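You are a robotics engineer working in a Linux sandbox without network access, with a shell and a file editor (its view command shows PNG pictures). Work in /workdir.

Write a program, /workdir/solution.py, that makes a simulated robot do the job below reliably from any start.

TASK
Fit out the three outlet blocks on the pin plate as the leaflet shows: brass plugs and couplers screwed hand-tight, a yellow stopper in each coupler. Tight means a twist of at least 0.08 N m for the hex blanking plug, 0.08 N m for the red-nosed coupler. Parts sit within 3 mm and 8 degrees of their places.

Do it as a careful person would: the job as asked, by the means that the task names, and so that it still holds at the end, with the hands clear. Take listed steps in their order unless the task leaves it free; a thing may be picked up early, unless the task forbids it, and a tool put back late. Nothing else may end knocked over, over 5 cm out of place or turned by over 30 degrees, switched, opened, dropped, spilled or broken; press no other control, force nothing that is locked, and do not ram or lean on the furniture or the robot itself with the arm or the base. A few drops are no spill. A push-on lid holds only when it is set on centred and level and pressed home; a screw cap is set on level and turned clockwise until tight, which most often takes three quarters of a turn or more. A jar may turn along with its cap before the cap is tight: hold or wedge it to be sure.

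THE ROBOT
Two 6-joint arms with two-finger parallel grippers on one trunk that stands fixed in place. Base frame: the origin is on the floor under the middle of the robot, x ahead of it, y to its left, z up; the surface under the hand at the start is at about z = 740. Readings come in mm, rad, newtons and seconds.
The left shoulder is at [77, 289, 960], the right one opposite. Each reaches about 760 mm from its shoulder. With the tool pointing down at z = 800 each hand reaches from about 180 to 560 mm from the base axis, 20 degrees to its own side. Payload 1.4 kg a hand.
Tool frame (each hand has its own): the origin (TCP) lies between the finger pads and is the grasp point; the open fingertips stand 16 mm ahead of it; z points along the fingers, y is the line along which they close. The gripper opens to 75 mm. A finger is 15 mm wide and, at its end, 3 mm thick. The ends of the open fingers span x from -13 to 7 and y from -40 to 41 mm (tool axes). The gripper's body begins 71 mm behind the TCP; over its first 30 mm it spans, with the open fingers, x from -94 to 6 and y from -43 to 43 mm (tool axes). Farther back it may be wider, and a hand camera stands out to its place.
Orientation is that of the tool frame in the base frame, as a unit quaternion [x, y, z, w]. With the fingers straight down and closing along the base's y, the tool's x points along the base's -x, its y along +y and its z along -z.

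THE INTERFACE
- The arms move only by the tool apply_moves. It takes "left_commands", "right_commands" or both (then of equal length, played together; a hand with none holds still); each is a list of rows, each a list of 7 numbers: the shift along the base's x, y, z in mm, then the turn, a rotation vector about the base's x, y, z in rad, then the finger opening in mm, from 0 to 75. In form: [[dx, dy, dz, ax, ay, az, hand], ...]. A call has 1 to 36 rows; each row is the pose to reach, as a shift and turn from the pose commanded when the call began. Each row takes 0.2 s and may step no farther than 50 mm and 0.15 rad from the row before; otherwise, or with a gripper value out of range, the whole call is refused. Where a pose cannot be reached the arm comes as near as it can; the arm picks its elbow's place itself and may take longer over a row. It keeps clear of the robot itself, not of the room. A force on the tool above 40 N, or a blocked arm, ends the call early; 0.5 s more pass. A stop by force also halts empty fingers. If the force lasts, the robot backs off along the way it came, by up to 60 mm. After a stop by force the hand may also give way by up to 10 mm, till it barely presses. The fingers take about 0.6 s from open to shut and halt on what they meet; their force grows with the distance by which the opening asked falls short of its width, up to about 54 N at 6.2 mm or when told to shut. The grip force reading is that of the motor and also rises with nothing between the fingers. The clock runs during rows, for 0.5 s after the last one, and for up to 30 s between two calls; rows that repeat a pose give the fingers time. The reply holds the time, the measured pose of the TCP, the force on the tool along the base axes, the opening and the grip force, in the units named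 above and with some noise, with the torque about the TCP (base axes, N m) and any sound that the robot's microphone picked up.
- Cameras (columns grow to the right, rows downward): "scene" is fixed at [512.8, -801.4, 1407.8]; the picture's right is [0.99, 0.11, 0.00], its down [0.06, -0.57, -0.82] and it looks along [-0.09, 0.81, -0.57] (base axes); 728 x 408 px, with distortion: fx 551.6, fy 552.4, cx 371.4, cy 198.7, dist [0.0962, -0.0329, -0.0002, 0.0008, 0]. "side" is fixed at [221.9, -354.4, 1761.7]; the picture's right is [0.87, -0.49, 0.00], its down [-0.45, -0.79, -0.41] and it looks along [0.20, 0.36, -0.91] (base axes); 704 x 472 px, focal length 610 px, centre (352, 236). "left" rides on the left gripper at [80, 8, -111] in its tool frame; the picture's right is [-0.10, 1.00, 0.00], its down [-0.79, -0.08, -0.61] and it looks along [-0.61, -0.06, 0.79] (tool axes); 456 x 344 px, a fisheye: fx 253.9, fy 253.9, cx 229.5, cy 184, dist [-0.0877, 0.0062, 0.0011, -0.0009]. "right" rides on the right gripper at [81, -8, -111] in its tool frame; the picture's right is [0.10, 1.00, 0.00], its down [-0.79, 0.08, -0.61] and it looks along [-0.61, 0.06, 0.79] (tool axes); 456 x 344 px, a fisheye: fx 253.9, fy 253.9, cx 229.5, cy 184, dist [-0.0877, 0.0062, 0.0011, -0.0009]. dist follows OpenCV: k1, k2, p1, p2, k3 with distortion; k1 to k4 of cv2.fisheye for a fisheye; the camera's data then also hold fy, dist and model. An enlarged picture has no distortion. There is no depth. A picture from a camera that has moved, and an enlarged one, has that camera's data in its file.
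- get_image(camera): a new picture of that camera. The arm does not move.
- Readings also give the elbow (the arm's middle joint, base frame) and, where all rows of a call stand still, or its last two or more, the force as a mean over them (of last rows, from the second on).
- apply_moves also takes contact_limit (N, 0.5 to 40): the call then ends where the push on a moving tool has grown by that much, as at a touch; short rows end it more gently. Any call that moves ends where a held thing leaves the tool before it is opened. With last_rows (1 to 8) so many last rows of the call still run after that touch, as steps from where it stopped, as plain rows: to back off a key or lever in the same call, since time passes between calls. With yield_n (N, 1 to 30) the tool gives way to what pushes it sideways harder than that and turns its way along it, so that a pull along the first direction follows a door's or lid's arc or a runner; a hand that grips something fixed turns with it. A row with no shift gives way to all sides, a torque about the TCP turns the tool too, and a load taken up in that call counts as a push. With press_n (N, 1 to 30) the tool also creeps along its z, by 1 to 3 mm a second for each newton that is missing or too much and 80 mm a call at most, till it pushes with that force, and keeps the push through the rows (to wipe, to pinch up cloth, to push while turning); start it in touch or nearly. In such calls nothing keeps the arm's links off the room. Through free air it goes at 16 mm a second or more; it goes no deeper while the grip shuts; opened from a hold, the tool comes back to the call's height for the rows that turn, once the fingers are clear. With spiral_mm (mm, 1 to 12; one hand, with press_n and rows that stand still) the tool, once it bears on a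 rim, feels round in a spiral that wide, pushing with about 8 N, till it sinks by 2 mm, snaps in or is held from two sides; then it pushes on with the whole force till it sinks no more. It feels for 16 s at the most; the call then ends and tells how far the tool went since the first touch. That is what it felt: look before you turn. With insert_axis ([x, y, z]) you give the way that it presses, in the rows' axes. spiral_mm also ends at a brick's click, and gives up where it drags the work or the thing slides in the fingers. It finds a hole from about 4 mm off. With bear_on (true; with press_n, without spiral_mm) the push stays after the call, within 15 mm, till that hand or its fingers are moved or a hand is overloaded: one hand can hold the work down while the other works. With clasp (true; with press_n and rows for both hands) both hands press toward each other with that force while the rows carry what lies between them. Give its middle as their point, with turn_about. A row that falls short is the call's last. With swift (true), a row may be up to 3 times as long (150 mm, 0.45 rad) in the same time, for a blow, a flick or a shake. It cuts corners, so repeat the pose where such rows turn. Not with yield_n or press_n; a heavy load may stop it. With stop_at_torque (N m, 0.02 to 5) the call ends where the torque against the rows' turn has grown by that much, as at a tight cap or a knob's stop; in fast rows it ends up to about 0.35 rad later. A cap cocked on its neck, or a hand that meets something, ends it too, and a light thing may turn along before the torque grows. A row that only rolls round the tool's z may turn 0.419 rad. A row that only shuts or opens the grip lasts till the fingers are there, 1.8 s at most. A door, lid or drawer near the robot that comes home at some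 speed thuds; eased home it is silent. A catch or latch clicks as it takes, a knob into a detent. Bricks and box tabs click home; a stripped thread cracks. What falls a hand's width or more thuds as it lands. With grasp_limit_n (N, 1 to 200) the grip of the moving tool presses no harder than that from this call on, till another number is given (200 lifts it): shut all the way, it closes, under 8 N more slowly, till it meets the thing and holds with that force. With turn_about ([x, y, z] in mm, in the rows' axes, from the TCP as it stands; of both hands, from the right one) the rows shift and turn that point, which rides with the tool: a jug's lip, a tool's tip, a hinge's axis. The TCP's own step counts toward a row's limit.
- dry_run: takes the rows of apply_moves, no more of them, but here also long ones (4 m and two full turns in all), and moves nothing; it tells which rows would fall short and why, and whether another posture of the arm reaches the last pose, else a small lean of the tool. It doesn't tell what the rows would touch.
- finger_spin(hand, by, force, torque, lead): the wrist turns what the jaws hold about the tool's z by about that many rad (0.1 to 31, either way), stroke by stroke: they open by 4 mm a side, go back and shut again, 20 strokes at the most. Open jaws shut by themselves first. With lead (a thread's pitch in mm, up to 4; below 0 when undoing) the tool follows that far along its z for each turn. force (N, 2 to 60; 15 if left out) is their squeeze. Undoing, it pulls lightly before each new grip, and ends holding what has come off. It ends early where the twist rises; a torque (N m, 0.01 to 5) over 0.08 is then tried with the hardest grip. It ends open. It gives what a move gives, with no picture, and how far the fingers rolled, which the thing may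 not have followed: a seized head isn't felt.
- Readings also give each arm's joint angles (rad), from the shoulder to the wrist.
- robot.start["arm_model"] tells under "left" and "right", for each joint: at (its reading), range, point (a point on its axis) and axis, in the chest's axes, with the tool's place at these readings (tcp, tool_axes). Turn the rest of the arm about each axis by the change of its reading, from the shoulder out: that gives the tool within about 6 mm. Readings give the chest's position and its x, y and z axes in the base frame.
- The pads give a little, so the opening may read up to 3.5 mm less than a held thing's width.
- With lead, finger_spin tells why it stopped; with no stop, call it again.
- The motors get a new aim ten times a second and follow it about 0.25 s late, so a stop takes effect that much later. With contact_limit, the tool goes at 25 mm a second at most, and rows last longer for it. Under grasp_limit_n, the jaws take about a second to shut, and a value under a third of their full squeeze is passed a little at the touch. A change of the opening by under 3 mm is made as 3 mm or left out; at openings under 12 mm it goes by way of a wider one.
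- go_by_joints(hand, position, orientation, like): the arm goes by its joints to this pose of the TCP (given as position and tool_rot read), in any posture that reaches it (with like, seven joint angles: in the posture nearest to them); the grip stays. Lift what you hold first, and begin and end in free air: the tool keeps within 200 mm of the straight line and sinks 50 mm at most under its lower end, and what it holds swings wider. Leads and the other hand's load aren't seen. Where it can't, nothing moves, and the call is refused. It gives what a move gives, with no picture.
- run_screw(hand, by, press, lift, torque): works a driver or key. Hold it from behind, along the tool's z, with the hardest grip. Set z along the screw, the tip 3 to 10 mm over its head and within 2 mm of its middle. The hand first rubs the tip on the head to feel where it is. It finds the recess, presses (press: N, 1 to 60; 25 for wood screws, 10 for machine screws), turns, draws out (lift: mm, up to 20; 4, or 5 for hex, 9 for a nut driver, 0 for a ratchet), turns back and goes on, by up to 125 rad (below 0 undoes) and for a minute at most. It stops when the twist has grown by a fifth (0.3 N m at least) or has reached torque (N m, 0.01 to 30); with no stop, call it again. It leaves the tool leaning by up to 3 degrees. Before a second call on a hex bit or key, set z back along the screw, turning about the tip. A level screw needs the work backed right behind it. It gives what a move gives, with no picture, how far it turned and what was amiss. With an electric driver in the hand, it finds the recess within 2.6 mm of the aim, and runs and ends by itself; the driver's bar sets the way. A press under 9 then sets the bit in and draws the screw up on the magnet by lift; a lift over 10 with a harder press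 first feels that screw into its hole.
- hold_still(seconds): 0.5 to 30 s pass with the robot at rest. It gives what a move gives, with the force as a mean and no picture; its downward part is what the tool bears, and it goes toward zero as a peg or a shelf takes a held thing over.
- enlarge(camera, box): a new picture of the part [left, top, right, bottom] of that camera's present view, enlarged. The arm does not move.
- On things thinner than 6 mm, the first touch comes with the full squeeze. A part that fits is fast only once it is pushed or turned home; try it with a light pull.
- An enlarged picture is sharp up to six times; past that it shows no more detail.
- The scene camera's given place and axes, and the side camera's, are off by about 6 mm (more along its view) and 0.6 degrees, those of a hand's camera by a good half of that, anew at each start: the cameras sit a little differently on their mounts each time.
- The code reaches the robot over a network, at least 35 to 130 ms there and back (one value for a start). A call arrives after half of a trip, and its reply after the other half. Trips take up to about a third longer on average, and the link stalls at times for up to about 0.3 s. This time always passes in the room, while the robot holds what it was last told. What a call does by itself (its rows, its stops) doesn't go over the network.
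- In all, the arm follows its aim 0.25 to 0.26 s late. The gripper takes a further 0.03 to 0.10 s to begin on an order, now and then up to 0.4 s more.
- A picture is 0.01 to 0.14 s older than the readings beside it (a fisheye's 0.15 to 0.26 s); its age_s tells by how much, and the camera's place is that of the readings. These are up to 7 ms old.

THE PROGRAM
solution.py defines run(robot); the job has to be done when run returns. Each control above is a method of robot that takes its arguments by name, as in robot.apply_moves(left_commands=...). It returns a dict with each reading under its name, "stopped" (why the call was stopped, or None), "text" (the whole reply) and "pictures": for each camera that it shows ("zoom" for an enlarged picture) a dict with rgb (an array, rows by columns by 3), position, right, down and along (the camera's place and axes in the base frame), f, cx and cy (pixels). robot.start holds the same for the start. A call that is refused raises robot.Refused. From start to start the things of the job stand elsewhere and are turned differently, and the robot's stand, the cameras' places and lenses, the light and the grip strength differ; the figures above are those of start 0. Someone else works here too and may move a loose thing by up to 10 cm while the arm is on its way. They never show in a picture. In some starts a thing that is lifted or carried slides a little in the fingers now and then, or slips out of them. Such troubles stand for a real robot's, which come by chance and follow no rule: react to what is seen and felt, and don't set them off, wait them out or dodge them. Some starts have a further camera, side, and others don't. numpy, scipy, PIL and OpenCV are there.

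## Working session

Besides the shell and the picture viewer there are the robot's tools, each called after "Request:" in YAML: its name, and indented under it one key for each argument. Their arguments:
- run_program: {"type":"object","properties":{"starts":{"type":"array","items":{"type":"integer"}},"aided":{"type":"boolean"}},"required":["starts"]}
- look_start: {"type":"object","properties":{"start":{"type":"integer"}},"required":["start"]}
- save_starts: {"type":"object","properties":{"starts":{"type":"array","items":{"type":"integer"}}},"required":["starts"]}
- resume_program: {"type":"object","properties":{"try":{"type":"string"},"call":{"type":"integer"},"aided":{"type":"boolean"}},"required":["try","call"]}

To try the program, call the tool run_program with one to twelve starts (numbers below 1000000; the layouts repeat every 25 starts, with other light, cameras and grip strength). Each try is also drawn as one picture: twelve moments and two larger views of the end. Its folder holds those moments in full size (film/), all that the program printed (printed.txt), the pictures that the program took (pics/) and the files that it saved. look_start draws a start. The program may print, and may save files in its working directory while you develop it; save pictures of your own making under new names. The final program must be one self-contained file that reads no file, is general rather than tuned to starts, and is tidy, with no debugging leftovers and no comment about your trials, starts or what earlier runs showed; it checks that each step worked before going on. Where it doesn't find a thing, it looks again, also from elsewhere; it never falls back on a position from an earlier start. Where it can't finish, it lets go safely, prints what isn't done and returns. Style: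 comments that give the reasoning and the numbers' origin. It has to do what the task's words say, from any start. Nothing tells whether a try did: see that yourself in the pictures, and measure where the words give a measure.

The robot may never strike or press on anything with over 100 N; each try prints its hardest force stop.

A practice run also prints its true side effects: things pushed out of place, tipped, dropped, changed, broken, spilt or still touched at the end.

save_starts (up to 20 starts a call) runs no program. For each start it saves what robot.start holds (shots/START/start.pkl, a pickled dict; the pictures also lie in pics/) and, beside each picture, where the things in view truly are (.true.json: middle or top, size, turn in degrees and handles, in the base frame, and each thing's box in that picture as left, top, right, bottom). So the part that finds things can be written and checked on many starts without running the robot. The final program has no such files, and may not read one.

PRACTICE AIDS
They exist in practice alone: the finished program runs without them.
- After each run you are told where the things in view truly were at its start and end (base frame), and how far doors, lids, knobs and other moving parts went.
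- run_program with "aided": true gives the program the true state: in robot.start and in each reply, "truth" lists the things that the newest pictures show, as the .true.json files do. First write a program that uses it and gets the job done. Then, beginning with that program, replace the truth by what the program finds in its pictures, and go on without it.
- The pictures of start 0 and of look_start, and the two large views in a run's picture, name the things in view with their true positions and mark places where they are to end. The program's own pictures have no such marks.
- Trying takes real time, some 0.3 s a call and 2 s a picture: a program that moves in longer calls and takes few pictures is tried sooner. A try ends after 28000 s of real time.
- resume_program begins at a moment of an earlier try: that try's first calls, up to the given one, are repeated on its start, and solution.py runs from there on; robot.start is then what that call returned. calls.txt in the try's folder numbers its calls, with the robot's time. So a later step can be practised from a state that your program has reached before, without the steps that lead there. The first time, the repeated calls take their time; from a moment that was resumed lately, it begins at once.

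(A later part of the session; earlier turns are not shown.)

View /workdir/runs/004_start0/film.png

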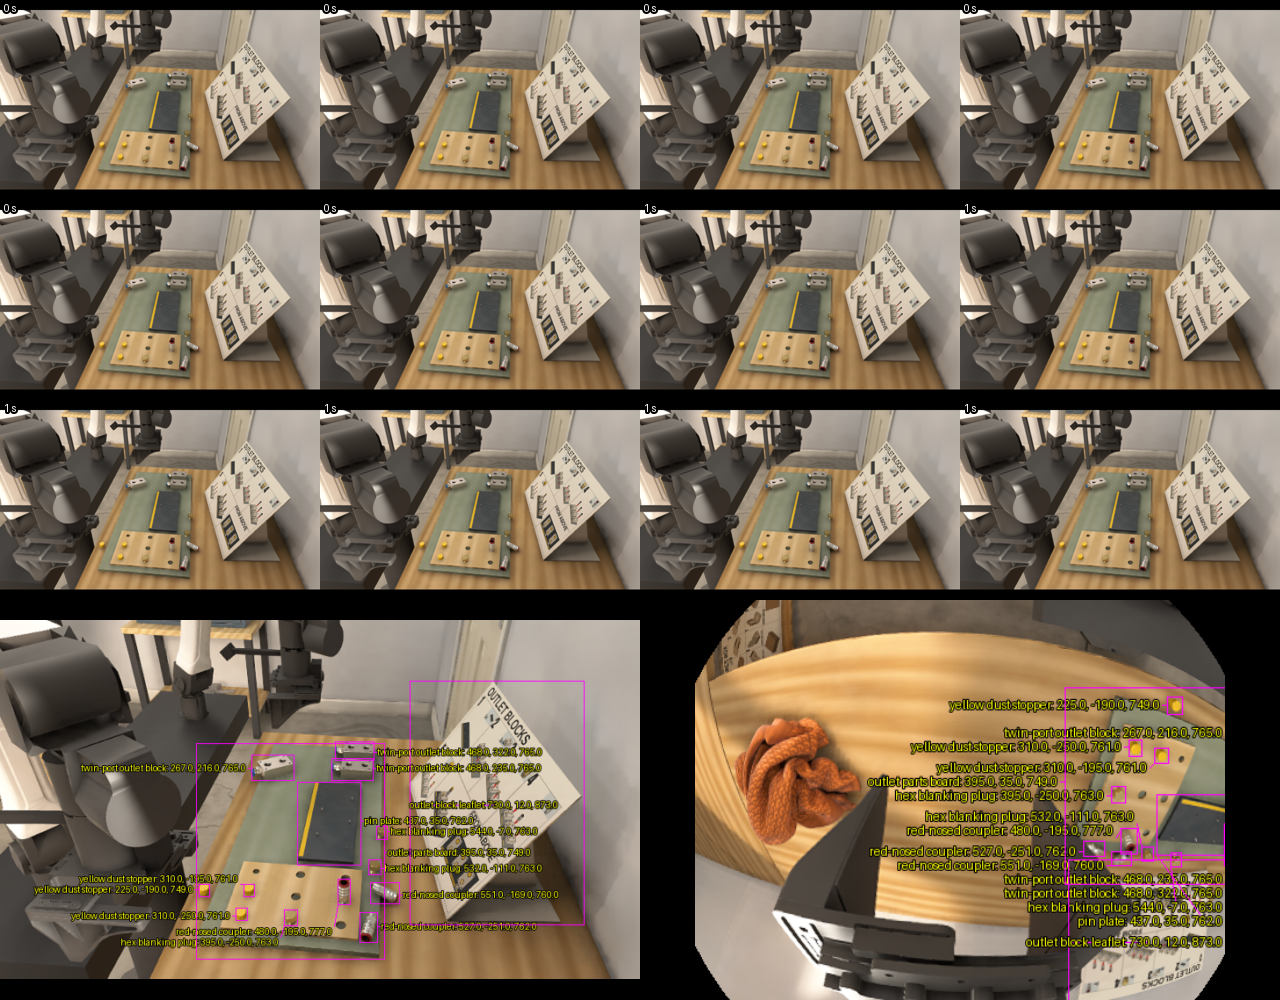

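```bash
cd /workdir; cat > dev/mont.py <<'E'
import sys
from PIL import Image
out=sys.argv[1]; n=int(sys.argv[2]); sc=float(sys.argv[3]); fs=sys.argv[4:]
ims=[Image.open(f).convert('RGB') for f in fs]
ims=[i.resize((int(i.width*sc),int(i.height*sc)),Image.LANCZOS) for i in ims]
w=max(i.width for i in ims);h=max(i.height for i in ims)
M=Image.new('RGB',(w*n,h*((len(ims)+n-1)//n)))
for k,i in enumerate(ims): M.paste(i,(w*(k%n),h*(k//n)))
M.save(out)
E
P=runs/004_start0/pics; python3 dev/mont.py /tmp/a.png 2 1 $P/00[1-6]_zoom.png;  python3 dev/mont.py /tmp/b.png 2 1 $P/00[7-9]_zoom.png $P/010_zoom.png; python3 dev/mont.py /tmp/c.png 2 1 $P/01[1-5]_zoom.png
```

```text
(no output)
```

View /tmp/a.png

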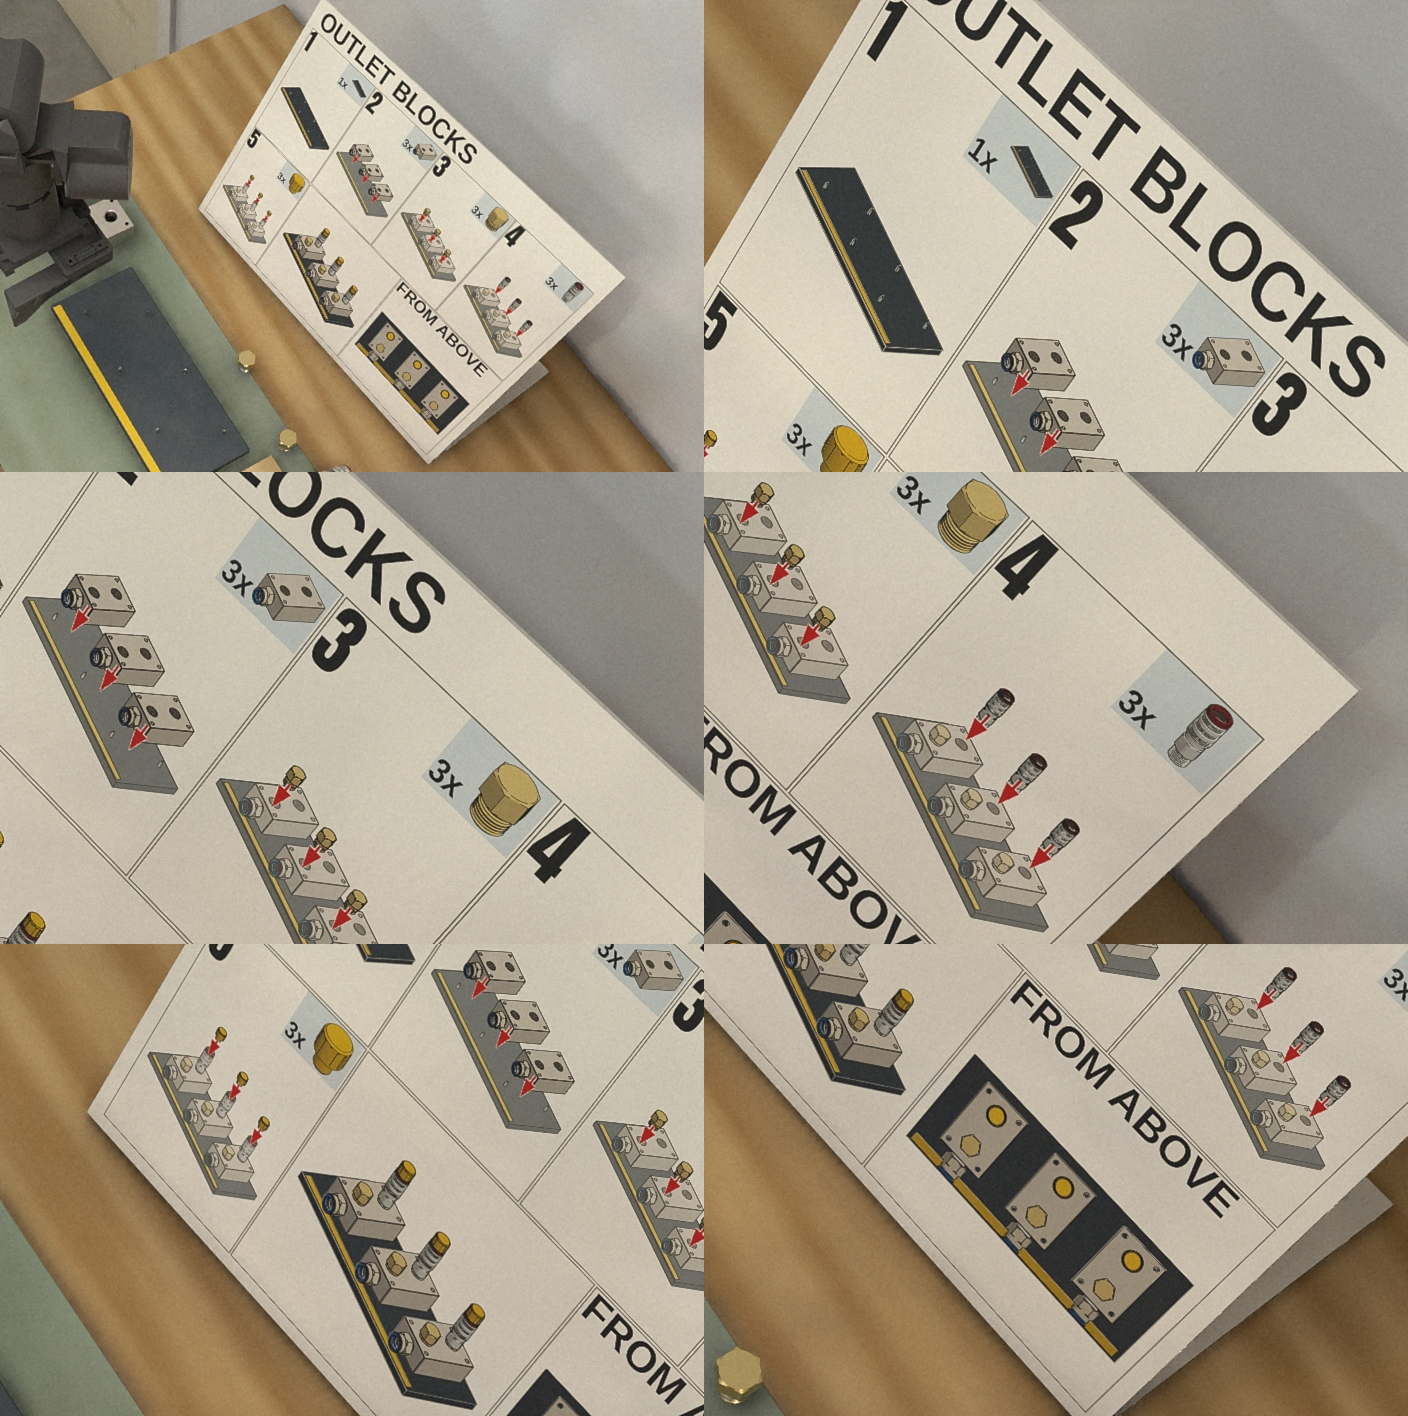

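View /tmp/b.png

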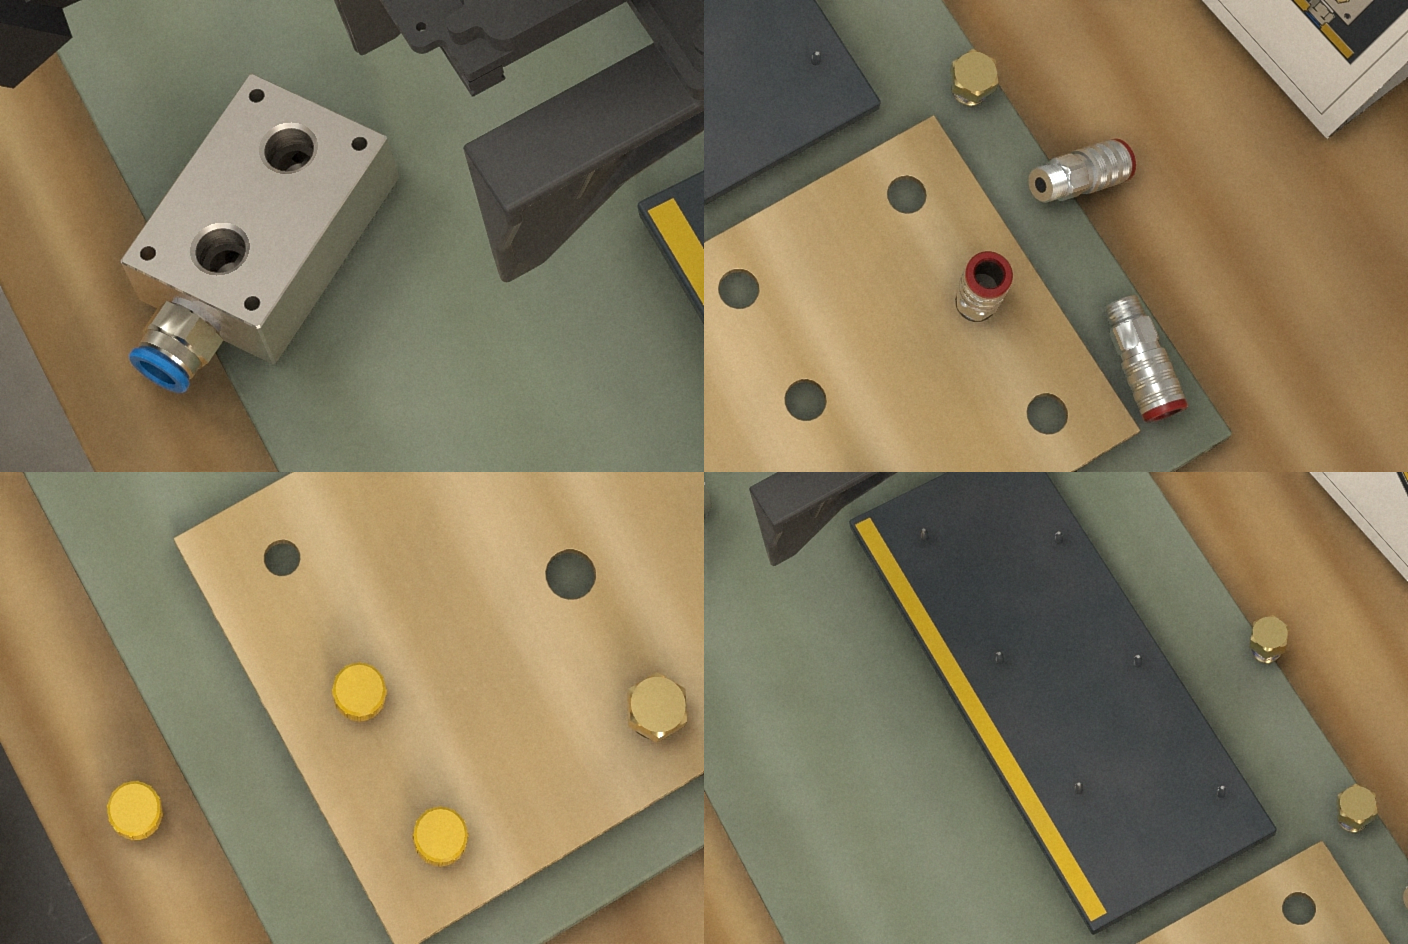

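View /tmp/c.png

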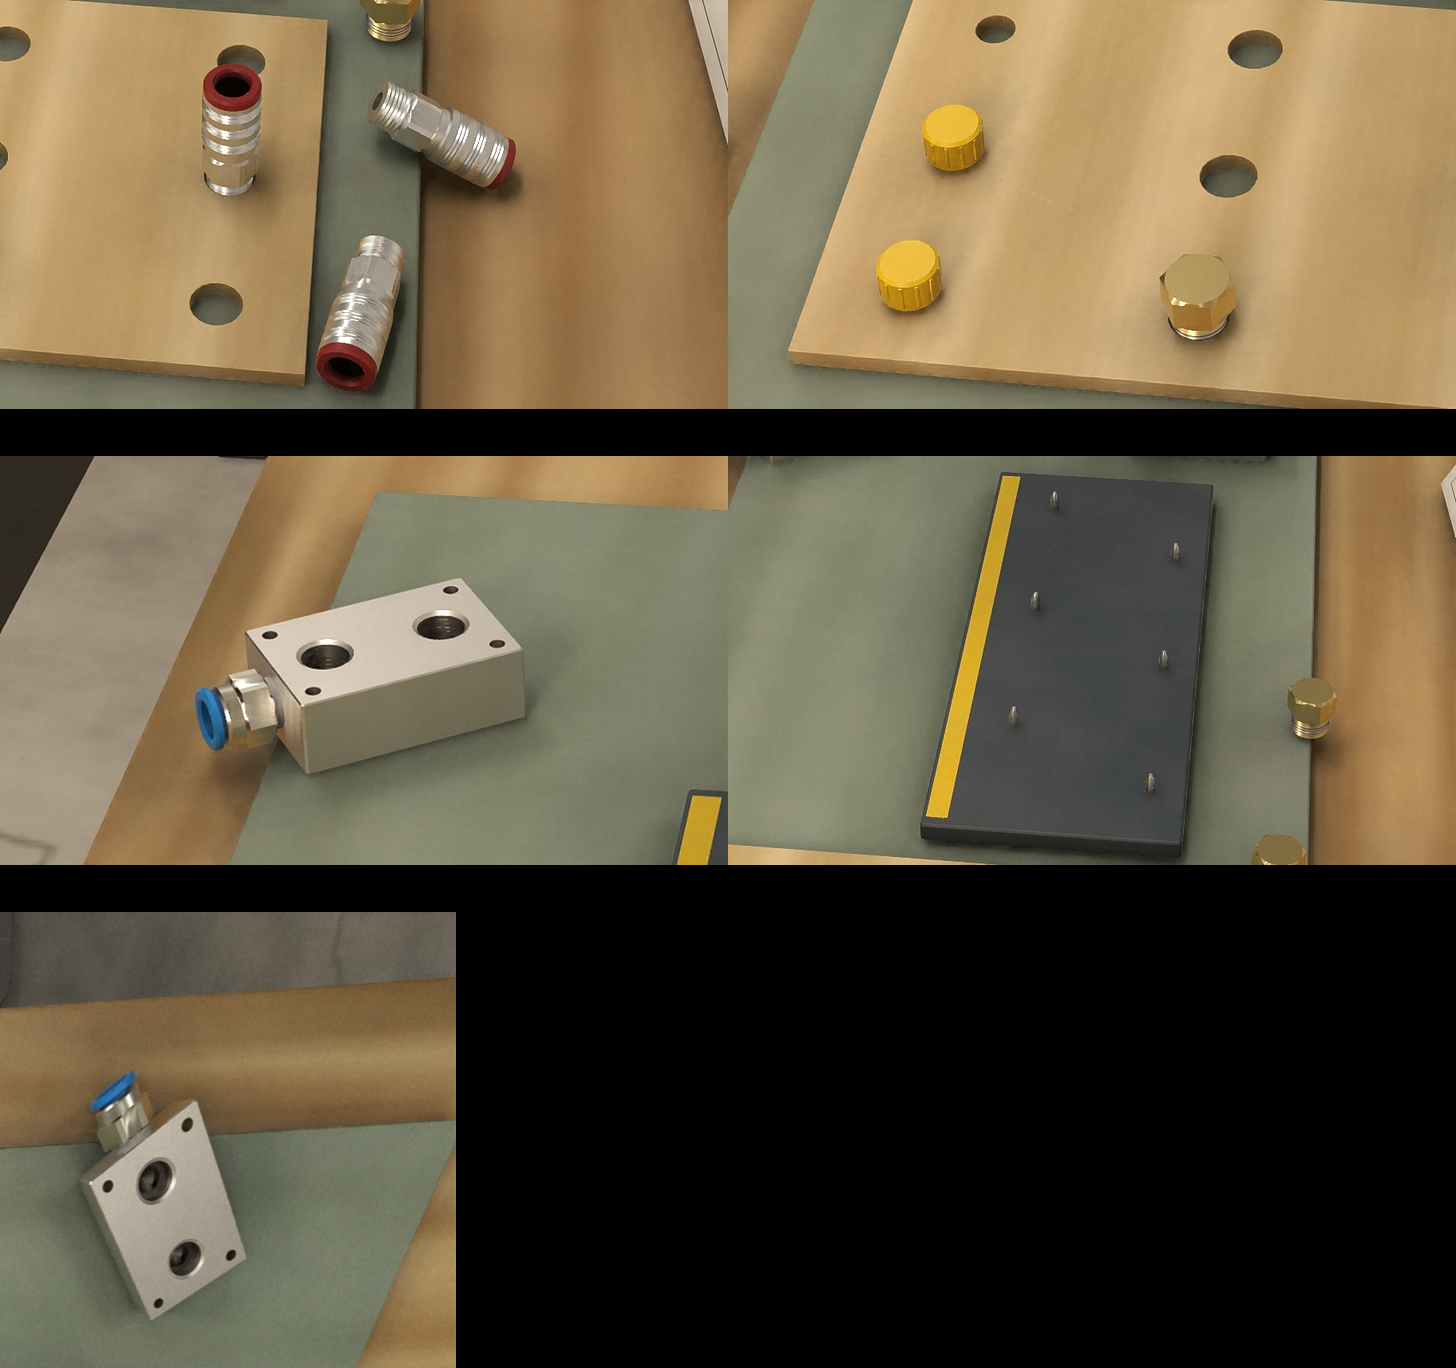

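```bash
cd /workdir; python3 dev/mont.py /tmp/a.png 4 0.55 $(for i in $(seq 1 24); do echo shots/$i/pics/000_scene.png; done); python3 - <<'E'
import pickle
for s in range(0,25,3):
    d=pickle.load(open(f'/workdir/shots/{s}/start.pkl','rb'))
    print(s,[(c,p['rgb'].shape[:2],p['f'],p['cx'],p['cy'],p.get('model')) for c,p in d['pictures'].items()], d['pictures']['left']['dist'])
E
```

```text
0 [('scene', (408, 728), 551.6, 371.4, 198.7, 'radial'), ('right', (344, 456), 253.9, 229.5, 184.0, 'fisheye'), ('left', (344, 456), 253.9, 229.5, 184.0, 'fisheye'), ('side', (472, 704), 610.3, 352.0, 236.0, None)] [-0.0877  0.0062  0.0011 -0.0009]
3 [('scene', (408, 728), 483.7, 371.4, 198.7, 'radial'), ('right', (344, 456), 253.9, 229.5, 184.0, 'fisheye'), ('left', (344, 456), 253.9, 229.5, 184.0, 'fisheye'), ('side', (472, 704), 640.0, 352.0, 236.0, None)] [-0.0877  0.0062  0.0011 -0.0009]
6 [('scene', (408, 728), 522.7, 371.4, 198.7, 'radial'), ('right', (344, 456), 253.9, 229.5, 184.0, 'fisheye'), ('left', (344, 456), 253.9, 229.5, 184.0, 'fisheye'), ('side', (472, 704), 612.4, 352.0, 236.0, None)] [-0.0877  0.0062  0.0011 -0.0009]
9 [('scene', (408, 728), 460.7, 371.4, 198.7, 'radial'), ('right', (344, 456), 253.9, 229.5, 184.0, 'fisheye'), ('left', (344, 456), 253.9, 229.5, 184.0, 'fisheye'), ('side', (472, 704), 648.4, 352.0, 236.0, None)] [-0.0877  0.0062  0.0011 -0.0009]
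12 [('scene', (408, 728), 499.7, 371.4, 198.7, 'radial'), ('right', (344, 456), 253.9, 229.5, 184.0, 'fisheye'), ('left', (344, 456), 253.9, 229.5, 184.0, 'fisheye'), ('side', (472, 704), 643.4, 352.0, 236.0, None)] [-0.0877  0.0062  0.0011 -0.0009]
15 [('scene', (408, 728), 433.1, 371.4, 198.7, 'radial'), ('right', (344, 456), 253.9, 229.5, 184.0, 'fisheye'), ('left', (344, 456), 253.9, 229.5, 184.0, 'fisheye'), ('side', (472, 704), 588.6, 352.0, 236.0, None)] [-0.0877  0.0062  0.0011 -0.0009]
18 [('scene', (408, 728), 541.5, 371.4, 198.7, 'radial'), ('right', (344, 456), 253.9, 229.5, 184.0, 'fisheye'), ('left', (344, 456), 253.9, 229.5, 184.0, 'fisheye'), ('side', (472, 704), 648.4, 352.0, 236.0, None)] [-0.0877  0.0062  0.0011 -0.0009]
21 [('scene', (408, 728), 491.7, 371.4, 198.7, 'radial'), ('right', (344, 456), 253.9, 229.5, 184.0, 'fisheye'), ('left', (344, 456), 253.9, 229.5, 184.0, 'fisheye'), ('side', (472, 704), 648.4, 352.0, 236.0, None)] [-0.0877  0.0062  0.0011 -0.0009]
24 [('scene', (408, 728), 551.6, 371.4, 198.7, 'radial'), ('right', (344, 456), 253.9, 229.5, 184.0, 'fisheye'), ('left', (344, 456), 253.9, 229.5, 184.0, 'fisheye'), ('side', (472, 704), 568.6, 352.0, 236.0, None)] [-0.0877  0.0062  0.0011 -0.0009]
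```

View /tmp/a.png

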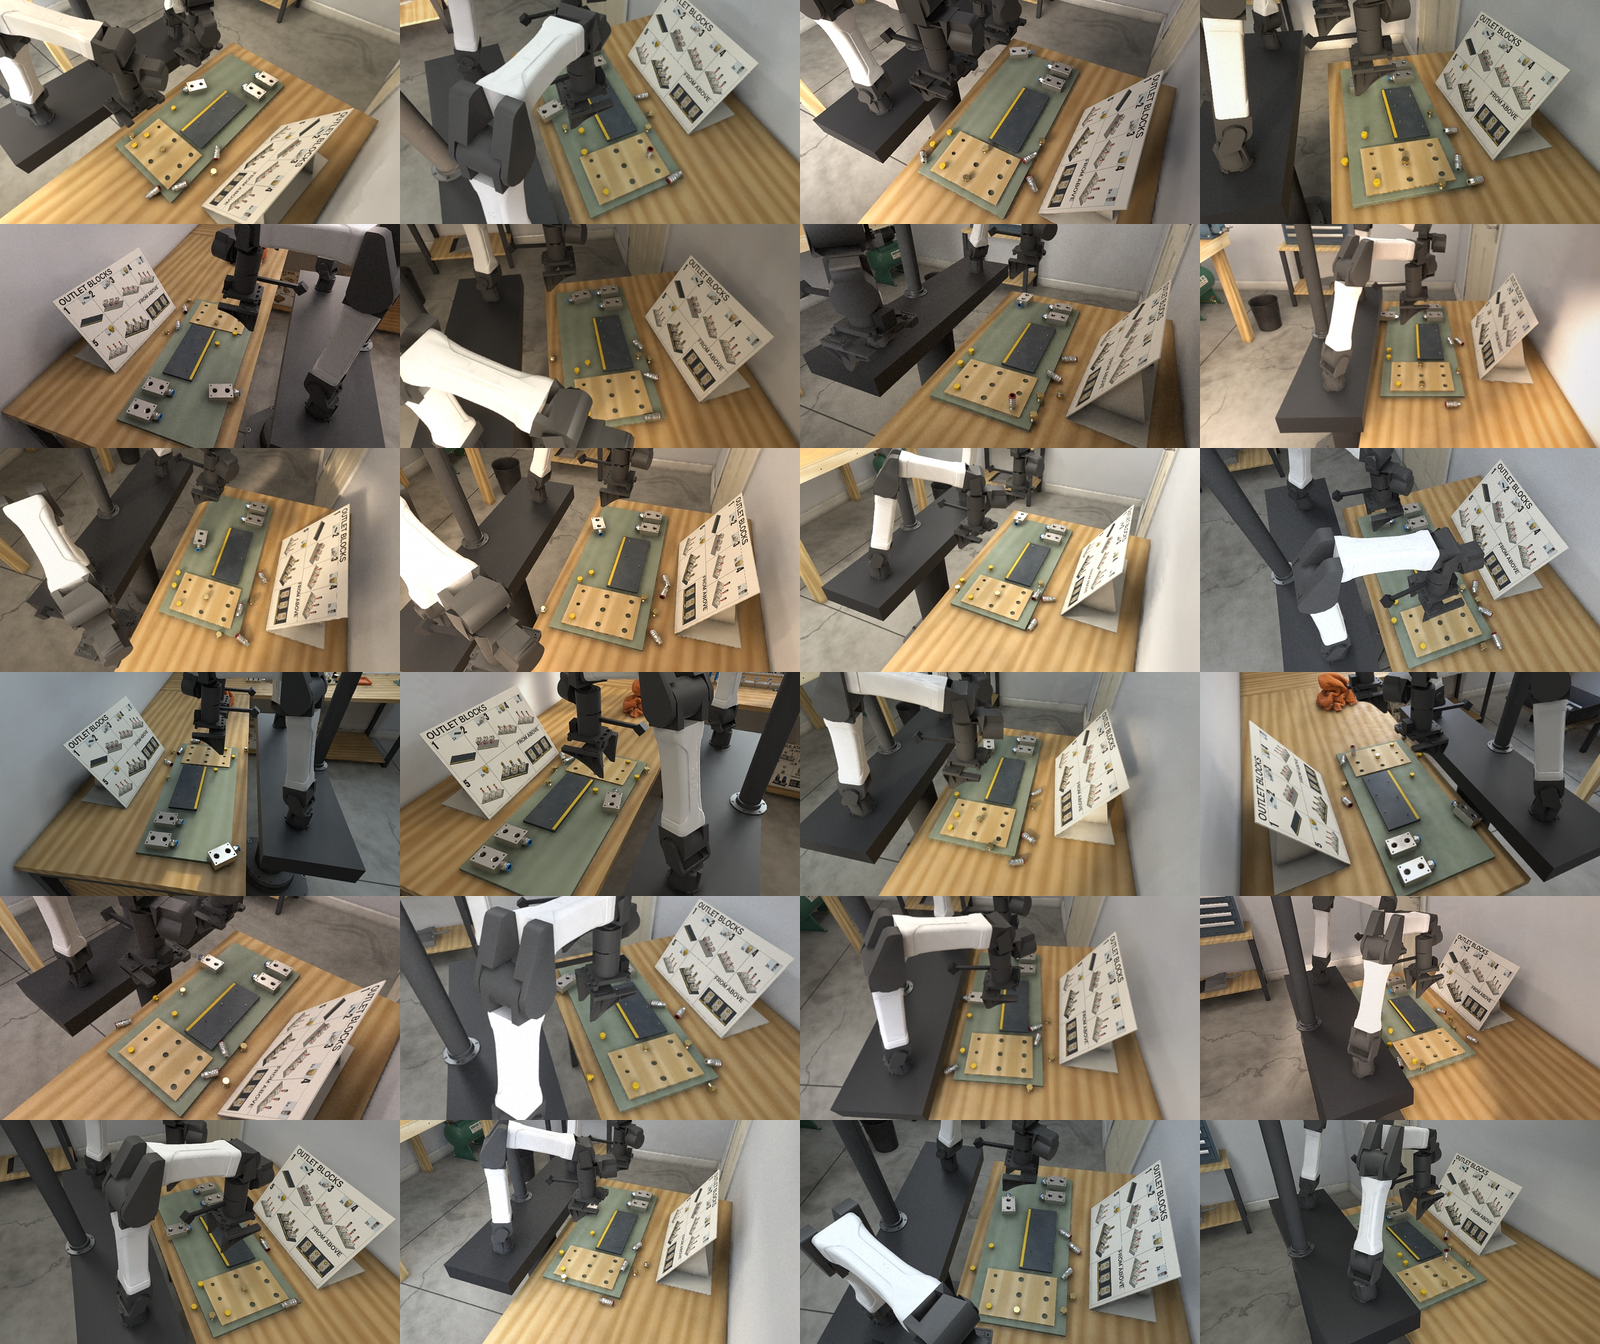

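```bash
cd /workdir; cat > dev/kin0.py <<'E'
import numpy as np, pickle
from scipy.spatial.transform import Rotation as Ro
np.set_printoptions(precision=2,suppress=True,linewidth=150)
def fk(m,q):
    T=np.eye(4)
    for p,a,q0,qq in zip(m['point'],m['axis'],m['at'],q):
        a=np.array(a,float);p=np.array(p,float)
        if np.linalg.norm(a)<.5: continue
        R=Ro.from_rotvec(a/np.linalg.norm(a)*(qq-q0)).as_matrix()
        M=np.eye(4);M[:3,:3]=R;M[:3,3]=p-R@p
        T=T@M
    M=np.eye(4);M[:3,:3]=np.array(m['tool_axes']).T;M[:3,3]=m['tcp']
    return T@M
def zero(m):
    T=np.eye(4);out=[]
    for p,a,q0 in zip(m['point'],m['axis'],m['at']):
        a=np.array(a,float);p=np.array(p,float)
        if np.linalg.norm(a)<.5: continue
        out.append((T[:3,:3]@p+T[:3,3],T[:3,:3]@a))
        R=Ro.from_rotvec(a/np.linalg.norm(a)*(0-q0)).as_matrix()
        M=np.eye(4);M[:3,:3]=R;M[:3,3]=p-R@p
        T=T@M
    return out
if __name__=='__main__':
  for s in (0,5):
    d=pickle.load(open(f'shots/{s}/start.pkl','rb'))
    for h in ('left','right'):
        m=d['arm_model'][h]
        for p,a in zero(m): print(p,a)
        print(fk(m,[0]*7))
        pc=d['pictures'][h]; R=Ro.from_quat(d[h+'_tool_rot']).as_matrix()
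        print('cam',R.T@(pc['position']-d[h+'_position']),(R.T@np.c_[pc['right'],pc['down'],pc['along']]).T.round(4).tolist())
E
python3 dev/kin0.py
cat > solution.py <<'E'
import numpy as np, time, pickle
from scipy.spatial.transform import Rotation as Ro
def run(robot):
    r=robot.apply_moves(left_commands=[[0,0,-20,0,0,0,75],[0,0,-40,0,0,0,75]])
    print(r['text']); print(r.keys(), r['pictures'].keys())
    r=robot.hold_still(seconds=1); print(r['text'])
    r=robot.get_image(camera='left'); print(r['text']); print(r.keys())
    r=robot.dry_run(left_commands=[[200,0,-100,0,0,0,75],[300,0,-100,0,0,0,75]]); print(r)
    r=robot.go_by_joints(hand='left',position=[420,100,860],orientation=[0,1,0,0]); print(r['text'])
    r=robot.get_image(camera='left')
    r=robot.enlarge(camera='left',box=[130,100,330,300]); print(r['text'], {k:v for k,v in r['pictures']['zoom'].items() if k!='rgb'})
    r=robot.apply_moves(left_commands=[[0,0,0,0,0,0,20]]); print(r['text'])
    r=robot.get_image(camera='left')
    r=robot.enlarge(camera='left',box=[180,130,280,230]); print(r['text'], {k:v for k,v in r['pictures']['zoom'].items() if k!='rgb'})
    r=robot.enlarge(camera='left',box=[200,160,260,200]); print(r['text'], {k:v for k,v in r['pictures']['zoom'].items() if k!='rgb'})
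    r=robot.enlarge(camera='left',box=[0,0,456,344]); print(r['text'], {k:v for k,v in r['pictures']['zoom'].items() if k!='rgb'})
    r=robot.enlarge(camera='side',box=[240,120,440,320])
    r=robot.enlarge(camera='scene',box=[260,70,460,270])
    r=robot.finger_spin(hand='left',by=3,lead=1.3); print(r['text'])
    r=robot.apply_moves(left_commands=[[0,0,0,0,0,0,0]]); print(r['text'])
    r=robot.enlarge(camera='left',box=[180,130,280,230])
E
```

```text
[ 60.  300.  -40.9] [ 0.  0. -1.]
[ 80.03 300.     0.  ] [0. 1. 0.]
[ 80.04 299.99 264.01] [ 0.  1. -0.]
[ 20.07 299.96 509.03] [ 0.  1. -0.]
[-19.38 300.02 583.  ] [-1.  0. -0.]
[ 20.08 264.69 582.99] [0. 1. 0.]
[[  1.    -0.    -0.    64.12]
 [ -0.    -0.    -1.   133.7 ]
 [  0.     1.    -0.   582.97]
 [  0.     0.     0.     1.  ]]
cam [  79.95    7.96 -110.25] [[-0.0961, 0.9953, 0.002], [-0.7864, -0.0747, -0.6132], [-0.6102, -0.0606, 0.79]]
[  60.  -300.   -40.9] [0. 0. 1.]
[  80.01 -299.93    0.  ] [-0.  1.  0.]
[  79.96 -299.95  264.04] [-0.  1.  0.]
[  20.03 -299.95  509.06] [-0.  1. -0.]
[ -19.43 -300.    583.  ] [ 1.  0. -0.]
[  20.04 -264.64  582.97] [ 0.  1. -0.]
[[   1.     -0.      0.     64.  ]
 [   0.     -0.      1.   -133.69]
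 [  -0.     -1.     -0.    582.99]
 [   0.      0.      0.      1.  ]]
cam [  81.28   -7.62 -110.96] [[0.0969, 0.9953, 0.0007], [-0.7861, 0.077, -0.6132], [-0.6104, 0.0588, 0.79]]
[ 60.  300.  -40.9] [ 0.  0. -1.]
[ 80.02 300.04   0.  ] [0. 1. 0.]
[ 79.96 299.94 264.04] [0. 1. 0.]
[ 20.   300.   509.07] [ 0.  1. -0.]
[-19.5  299.95 583.01] [-1.  0. -0.]
[ 20.01 264.58 583.01] [-0.  1. -0.]
[[  1.    -0.     0.    64.  ]
 [  0.     0.    -1.   133.58]
 [  0.     1.     0.   583.07]
 [  0.     0.     0.     1.  ]]
cam [  79.5     8.12 -110.57] [[-0.0982, 0.9952, 0.0017], [-0.7863, -0.0765, -0.613], [-0.6099, -0.0616, 0.79]]
[  60.  -300.   -40.9] [0. 0. 1.]
[  80.   -299.94   -0.  ] [-0.  1.  0.]
[  80.01 -299.97  263.99] [-0.  1.  0.]
[  20.01 -300.02  508.98] [-0.  1.  0.]
[ -19.44 -300.06  582.95] [1. 0. 0.]
[  20.03 -264.72  582.91] [-0.  1.  0.]
[[   1.      0.     -0.     64.03]
 [   0.      0.      1.   -133.71]
 [   0.     -1.      0.    582.94]
 [   0.      0.      0.      1.  ]]
cam [  81.04   -7.89 -111.37] [[0.098, 0.9952, 0.0013], [-0.7872, 0.0782, -0.6117], [-0.6088, 0.0588, 0.7911]]
```

Request:
run_program:
  starts: [0]

```text
start 0: the program ran to its end; ended at 10 s after 17 calls; force stops 0; side effects: none; picture: runs/005_start0/film.png
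truly, at the start (base frame, mm): twin-port outlet block middle [468.0, 235.0, 765.0], turned 0.0 degrees; yellow dust stopper middle [225.0, -190.0, 749.0], turned -95.0 degrees; twin-port outlet block middle [468.0, 322.0, 765.0], turned 0.0 degrees; yellow dust stopper middle [310.0, -195.0, 761.0], turned -90.0 degrees; twin-port outlet block middle [267.0, 216.0, 765.0], turned 33.0 degrees; yellow dust stopper middle [310.0, -250.0, 761.0], turned -90.0 degrees; hex blanking plug middle [544.0, -7.0, 763.0], turned 80.0 degrees; red-nosed coupler middle [551.0, -169.0, 760.0], turned 86.0 degrees; hex blanking plug middle [532.0, -111.0, 763.0], turned 153.0 degrees; red-nosed coupler middle [480.0, -195.0, 777.0], turned -90.0 degrees; hex blanking plug middle [395.0, -250.0, 763.0], turned -90.0 degrees; red-nosed coupler middle [527.0, -251.0, 762.0], turned -11.0 degrees; outlet parts board middle [395.0, 35.0, 749.0], turned -90.0 degrees; pin plate middle [437.0, 35.0, 762.0], turned -90.0 degrees; outlet block leaflet middle [730.0, 12.0, 873.0], turned -83.0 degrees
truly, at the end (base frame, mm): twin-port outlet block middle [468.0, 235.0, 765.0], turned 0.0 degrees; yellow dust stopper middle [225.0, -190.0, 749.0], turned -95.0 degrees; twin-port outlet block middle [468.0, 322.0, 765.0], turned 0.0 degrees; yellow dust stopper middle [310.0, -195.0, 761.0], turned -90.0 degrees; twin-port outlet block middle [267.0, 216.0, 765.0], turned 33.0 degrees; yellow dust stopper middle [310.0, -250.0, 761.0], turned -90.0 degrees; hex blanking plug middle [544.0, -7.0, 763.0], turned 80.0 degrees; red-nosed coupler middle [551.0, -169.0, 760.0], turned 86.0 degrees; hex blanking plug middle [532.0, -111.0, 763.0], turned 153.0 degrees; red-nosed coupler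 middle [480.0, -195.0, 777.0], turned -90.0 degrees; hex blanking plug middle [395.0, -250.0, 763.0], turned -90.0 degrees; red-nosed coupler middle [527.0, -251.0, 762.0], turned -11.0 degrees; pin plate middle [437.0, 35.0, 762.0], turned -90.0 degrees; outlet parts board middle [395.0, 35.0, 749.0], turned -90.0 degrees; outlet block leaflet middle [730.0, 12.0, 873.0], turned -83.0 degrees
osition': array([338.6, 107.7, 972.5]), 'right': array([ 0.0964,  0.9953, -0.0032]), 'down': array([ 0.7856, -0.0741,  0.6144]), 'along': array([ 0.6112, -0.0616, -0.789 ]), 'f': 1116.4, 'cx': 225.6, 'cy': 246.6, 'age_s': 0.227}
6.70 times; it has an f, cx and cy of its own {'position': array([338.6, 107.7, 972.5]), 'right': array([ 0.0964,  0.9953, -0.0032]), 'down': array([ 0.7856, -0.0741,  0.6144]), 'along': array([ 0.6112, -0.0616, -0.789 ]), 'f': 1701.1, 'cx': 224.5, 'cy': 255.1, 'age_s': 0.23}
0.42 times; it has an f, cx and cy of its own {'position': array([338.6, 107.7, 972.5]), 'right': array([ 0.0964,  0.9953, -0.0032]), 'down': array([ 0.7856, -0.0741,  0.6144]), 'along': array([ 0.6112, -0.0616, -0.789 ]), 'f': 106.3, 'cx': 227.8, 'cy': 227.8, 'age_s': 0.22}
time_s: 9.0
left_position: [418.3, 99.7, 862.2]
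left_tool_rot: [-0.001, 1.0, -0.002, 0.001]
left_ft_force: [-2.1, 0.6, -0.6]
left_mean force: [-1.92, 0.83, 0.16]
left_ft_torque: [0.05, -0.02, 0.0]
left_grip_width: 0.0
left_gripper_force: 0.1
left_joint angles: [0.461, 0.757, 0.0, 1.251, 1.131, 1.569, 0.463]
left_elbow: [240.0, 210.1, 1152.2]
right_position: [251.8, -471.0, 1013.7]
right_tool_rot: [0.003, 1.0, -0.006, -0.001]
right_ft_force: [-0.7, -1.0, 0.6]
right_mean force: [-0.07, 0.08, 0.05]
right_ft_torque: [-0.02, -0.04, 0.0]
right_grip_width: 75.1
right_gripper_force: 0.1
right_joint angles: [-0.621, 0.075, 0.0, 1.614, 1.447, 1.581, -0.614]
right_elbow: [92.0, -323.0, 1222.9]
chest position: [-0.0, -0.1, 960.0]
chest axes: [[1.0, 0.0, 0.0], [0.0, 1.0, 0.0], [0.0, 0.0, 1.0]]
fingers rolled: 0.0
strokes: 0
stopped: the jaws are shut, and hold nothing
time_s: 9.8
left_position: [418.3, 99.7, 862.2]
left_tool_rot: [-0.001, 1.0, -0.002, 0.001]
left_ft_force: [-2.4, 0.7, 0.5]
left_mean force: [-2.02, 0.65, -0.03]
left_ft_torque: [0.01, 0.01, 0.0]
left_grip_width: 0.0
left_gripper_force: 0.1
left_joint angles: [0.461, 0.757, 0.0, 1.251, 1.131, 1.569, 0.463]
left_elbow: [240.0, 210.1, 1152.2]
right_position: [251.8, -471.0, 1013.7]
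right_tool_rot: [0.003, 1.0, -0.006, -0.001]
right_ft_force: [0.1, 0.6, -0.1]
right_mean force: [0.07, 0.02, -0.12]
right_ft_torque: [0.0, 0.0, 0.0]
right_grip_width: 75.1
right_gripper_force: 0.1
right_joint angles: [-0.621, 0.075, 0.0, 1.614, 1.447, 1.581, -0.614]
right_elbow: [92.0, -323.0, 1222.9]
left joints allow a turn about the tool's z of: [2.618, -1.571]
chest position: [-0.0, -0.1, 960.0]
chest axes: [[1.0, 0.0, 0.0], [0.0, 1.0, 0.0], [0.0, 0.0, 1.0]]
```

```bash
cd /workdir; R=runs/005_start0; grep -v '^right_\|^chest' $R/printed.txt | cut -c1-420 | head -70; cat $R/calls.txt | tr '\n' ';'; ls $R/pics/*.png; python3 dev/mont.py /tmp/a.png 3 1 $(ls $R/pics/*.png | tail -n +5)
```

```text
time_s: 1.1
left_position: [317.3, 103.7, 935.9]
left_tool_rot: [0.002, 1.0, -0.007, 0.005]
left_ft_force: [0.7, -1.0, 1.7]
left_ft_torque: [0.0, 0.0, 0.03]
left_grip_width: 75.1
left_gripper_force: 0.2
left_joint angles: [0.574, 0.33, 0.0, 1.613, 1.183, 1.564, 0.571]
left_elbow: [149.0, 243.0, 1210.0]
left joints allow a turn about the tool's z of: [2.793, -1.396]
dict_keys(['stopped', 'text', 'time_s', 'left_position', 'left_tool_rot', 'left_ft_force', 'left_ft_torque', 'left_grip_width', 'left_gripper_force', 'left_joint angles', 'left_elbow', 'right_position', 'right_tool_rot', 'right_ft_force', 'right_ft_torque', 'right_grip_width', 'right_gripper_force', 'right_joint angles', 'right_elbow', "left joints allow a turn about the tool's z of", 'chest position', 'chest axes', 
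time_s: 2.7
left_position: [317.1, 104.1, 934.8]
left_tool_rot: [0.002, 1.0, -0.006, 0.003]
left_ft_force: [0.5, -0.4, 0.8]
left_mean force: [-0.43, 0.16, 0.46]
left_ft_torque: [0.01, -0.02, 0.01]
left_grip_width: 75.1
left_gripper_force: 0.0
left_joint angles: [0.574, 0.333, 0.0, 1.614, 1.182, 1.564, 0.571]
left_elbow: [149.0, 242.1, 1210.0]
taken
dict_keys(['stopped', 'text', 'taken', 'pictures'])
{'stopped': None, 'text': 'left hand would fall short: row 1, 2 (row 1: joint 4 at its end (1 is at the shoulder); short by 17.0 mm and 0.0 rad; no clear posture reaches the last pose from here)', 'left hand would fall short': 'row 1, 2 (row 1: joint 4 at its end (1 is at the shoulder); short by 17.0 mm and 0.0 rad; no clear posture reaches the last pose from here)', 'pictures': {}}
time_s: 3.9
left_position: [417.7, 98.7, 862.2]
left_tool_rot: [-0.002, 1.0, -0.001, 0.001]
left_ft_force: [-2.8, 2.5, -0.8]
left_ft_torque: [0.0, -0.01, 0.0]
left_grip_width: 75.1
left_gripper_force: 0.1
left_joint angles: [0.464, 0.757, 0.0, 1.251, 1.131, 1.571, 0.468]
left_elbow: [240.0, 210.1, 1152.2]
1.91 times; it has an f, cx and cy of its own {'position': array([338.6, 107.4, 972.4]), 'right': array([ 0.0926,  0.9957, -0.0023]), 'down': array([ 0.7855, -0.0716,  0.6147]), 'along': array([ 0.6119, -0.0588, -0.7888]), 'f': 485.3, 'cx': 226.4, 'cy': 186.4, 'age_s': 0.206}
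time_s: 5.5
left_position: [418.3, 99.7, 862.2]
left_tool_rot: [-0.001, 1.0, -0.002, 0.001]
left_ft_force: [-2.1, 0.5, -0.8]
left_mean force: [-1.99, 0.67, -0.02]
left_ft_torque: [0.0, -0.05, 0.03]
left_grip_width: 20.4
left_gripper_force: 0.0
left_joint angles: [0.461, 0.757, 0.0, 1.251, 1.131, 1.569, 0.463]
left_elbow: [240.0, 210.1, 1152.2]
left joints allow a turn about the tool's z of: [2.618, -1.571]
4.40 times; it has an f, cx and cy of its own {'position': array([338.6, 107.7, 972.5]), 'right': array([ 0.0964,  0.9953, -0.0032]), 'down': array([ 0.7856, -0.0741,  0.6144]), 'along': array([ 0.6112, -0.0616, -0.789 ]), 'f': 1116.4, 'cx': 225.6, 'cy': 246.6, 'age_s': 0.227}
6.70 times; it has an f, cx and cy of its own {'position': array([338.6, 107.7, 972.5]), 'right': array([ 0.0964,  0.9953, -0.0032]), 'down': array([ 0.7856, -0.0741,  0.6144]), 'along': array([ 0.6112, -0.0616, -0.789 ]), 'f': 1701.1, 'cx': 224.5, 'cy': 255.1, 'age_s': 0.23}
0.42 times; it has an f, cx and cy of its own {'position': array([338.6, 107.7, 972.5]), 'right': array([ 0.0964,  0.9953, -0.0032]), 'down': array([ 0.7856, -0.0741,  0.6144]), 'along': array([ 0.6112, -0.0616, -0.789 ]), 'f': 106.3, 'cx': 227.8, 'cy': 227.8, 'age_s': 0.22}
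time_s: 9.0
left_position: [418.3, 99.7, 862.2]
left_tool_rot: [-0.001, 1.0, -0.002, 0.001]
left_ft_force: [-2.1, 0.6, -0.6]
left_mean force: [-1.92, 0.83, 0.16]
left_ft_torque: [0.05, -0.02, 0.0]
left_grip_width: 0.0
left_gripper_force: 0.1
left_joint angles: [0.461, 0.757, 0.0, 1.251, 1.131, 1.569, 0.463]
left_elbow: [240.0, 210.1, 1152.2]
fingers rolled: 0.0
strokes: 0
stopped: the jaws are shut, and hold nothing
time_s: 9.8
left_position: [418.3, 99.7, 862.2]
left_tool_rot: [-0.001, 1.0, -0.002, 0.001]
left_ft_force: [-2.4, 0.7, 0.5]
left_mean force: [-2.02, 0.65, -0.03]
left_ft_torque: [0.01, 0.01, 0.0]
left_grip_width: 0.0
left_gripper_force: 0.1
left_joint angles: [0.461, 0.757, 0.0, 1.251, 1.131, 1.569, 0.463]
1 1.1 s apply_moves;2 2.7 s hold_still;3 2.8 s get_image;4 2.9 s dry_run;5 3.9 s go_by_joints;6 4.0 s get_image;7 4.1 s enlarge;8 5.5 s apply_moves;9 5.6 s get_image;10 5.7 s enlarge;11 5.8 s enlarge;12 5.8 s enlarge;13 5.9 s enlarge;14 6.0 s enlarge;15 9.0 s finger_spin;16 9.8 s apply_moves;17 9.9 s enlarge;runs/005_start0/pics/000_left.png
runs/005_start0/pics/000_right.png
runs/005_start0/pics/000_scene.png
runs/005_start0/pics/000_side.png
runs/005_start0/pics/003_left.png
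runs/005_start0/pics/006_left.png
runs/005_start0/pics/007_zoom.png
runs/005_start0/pics/010_left.png
runs/005_start0/pics/011_zoom.png
runs/005_start0/pics/012_zoom.png
runs/005_start0/pics/013_zoom.png
runs/005_start0/pics/014_zoom.png
runs/005_start0/pics/015_zoom.png
runs/005_start0/pics/018_zoom.png
```

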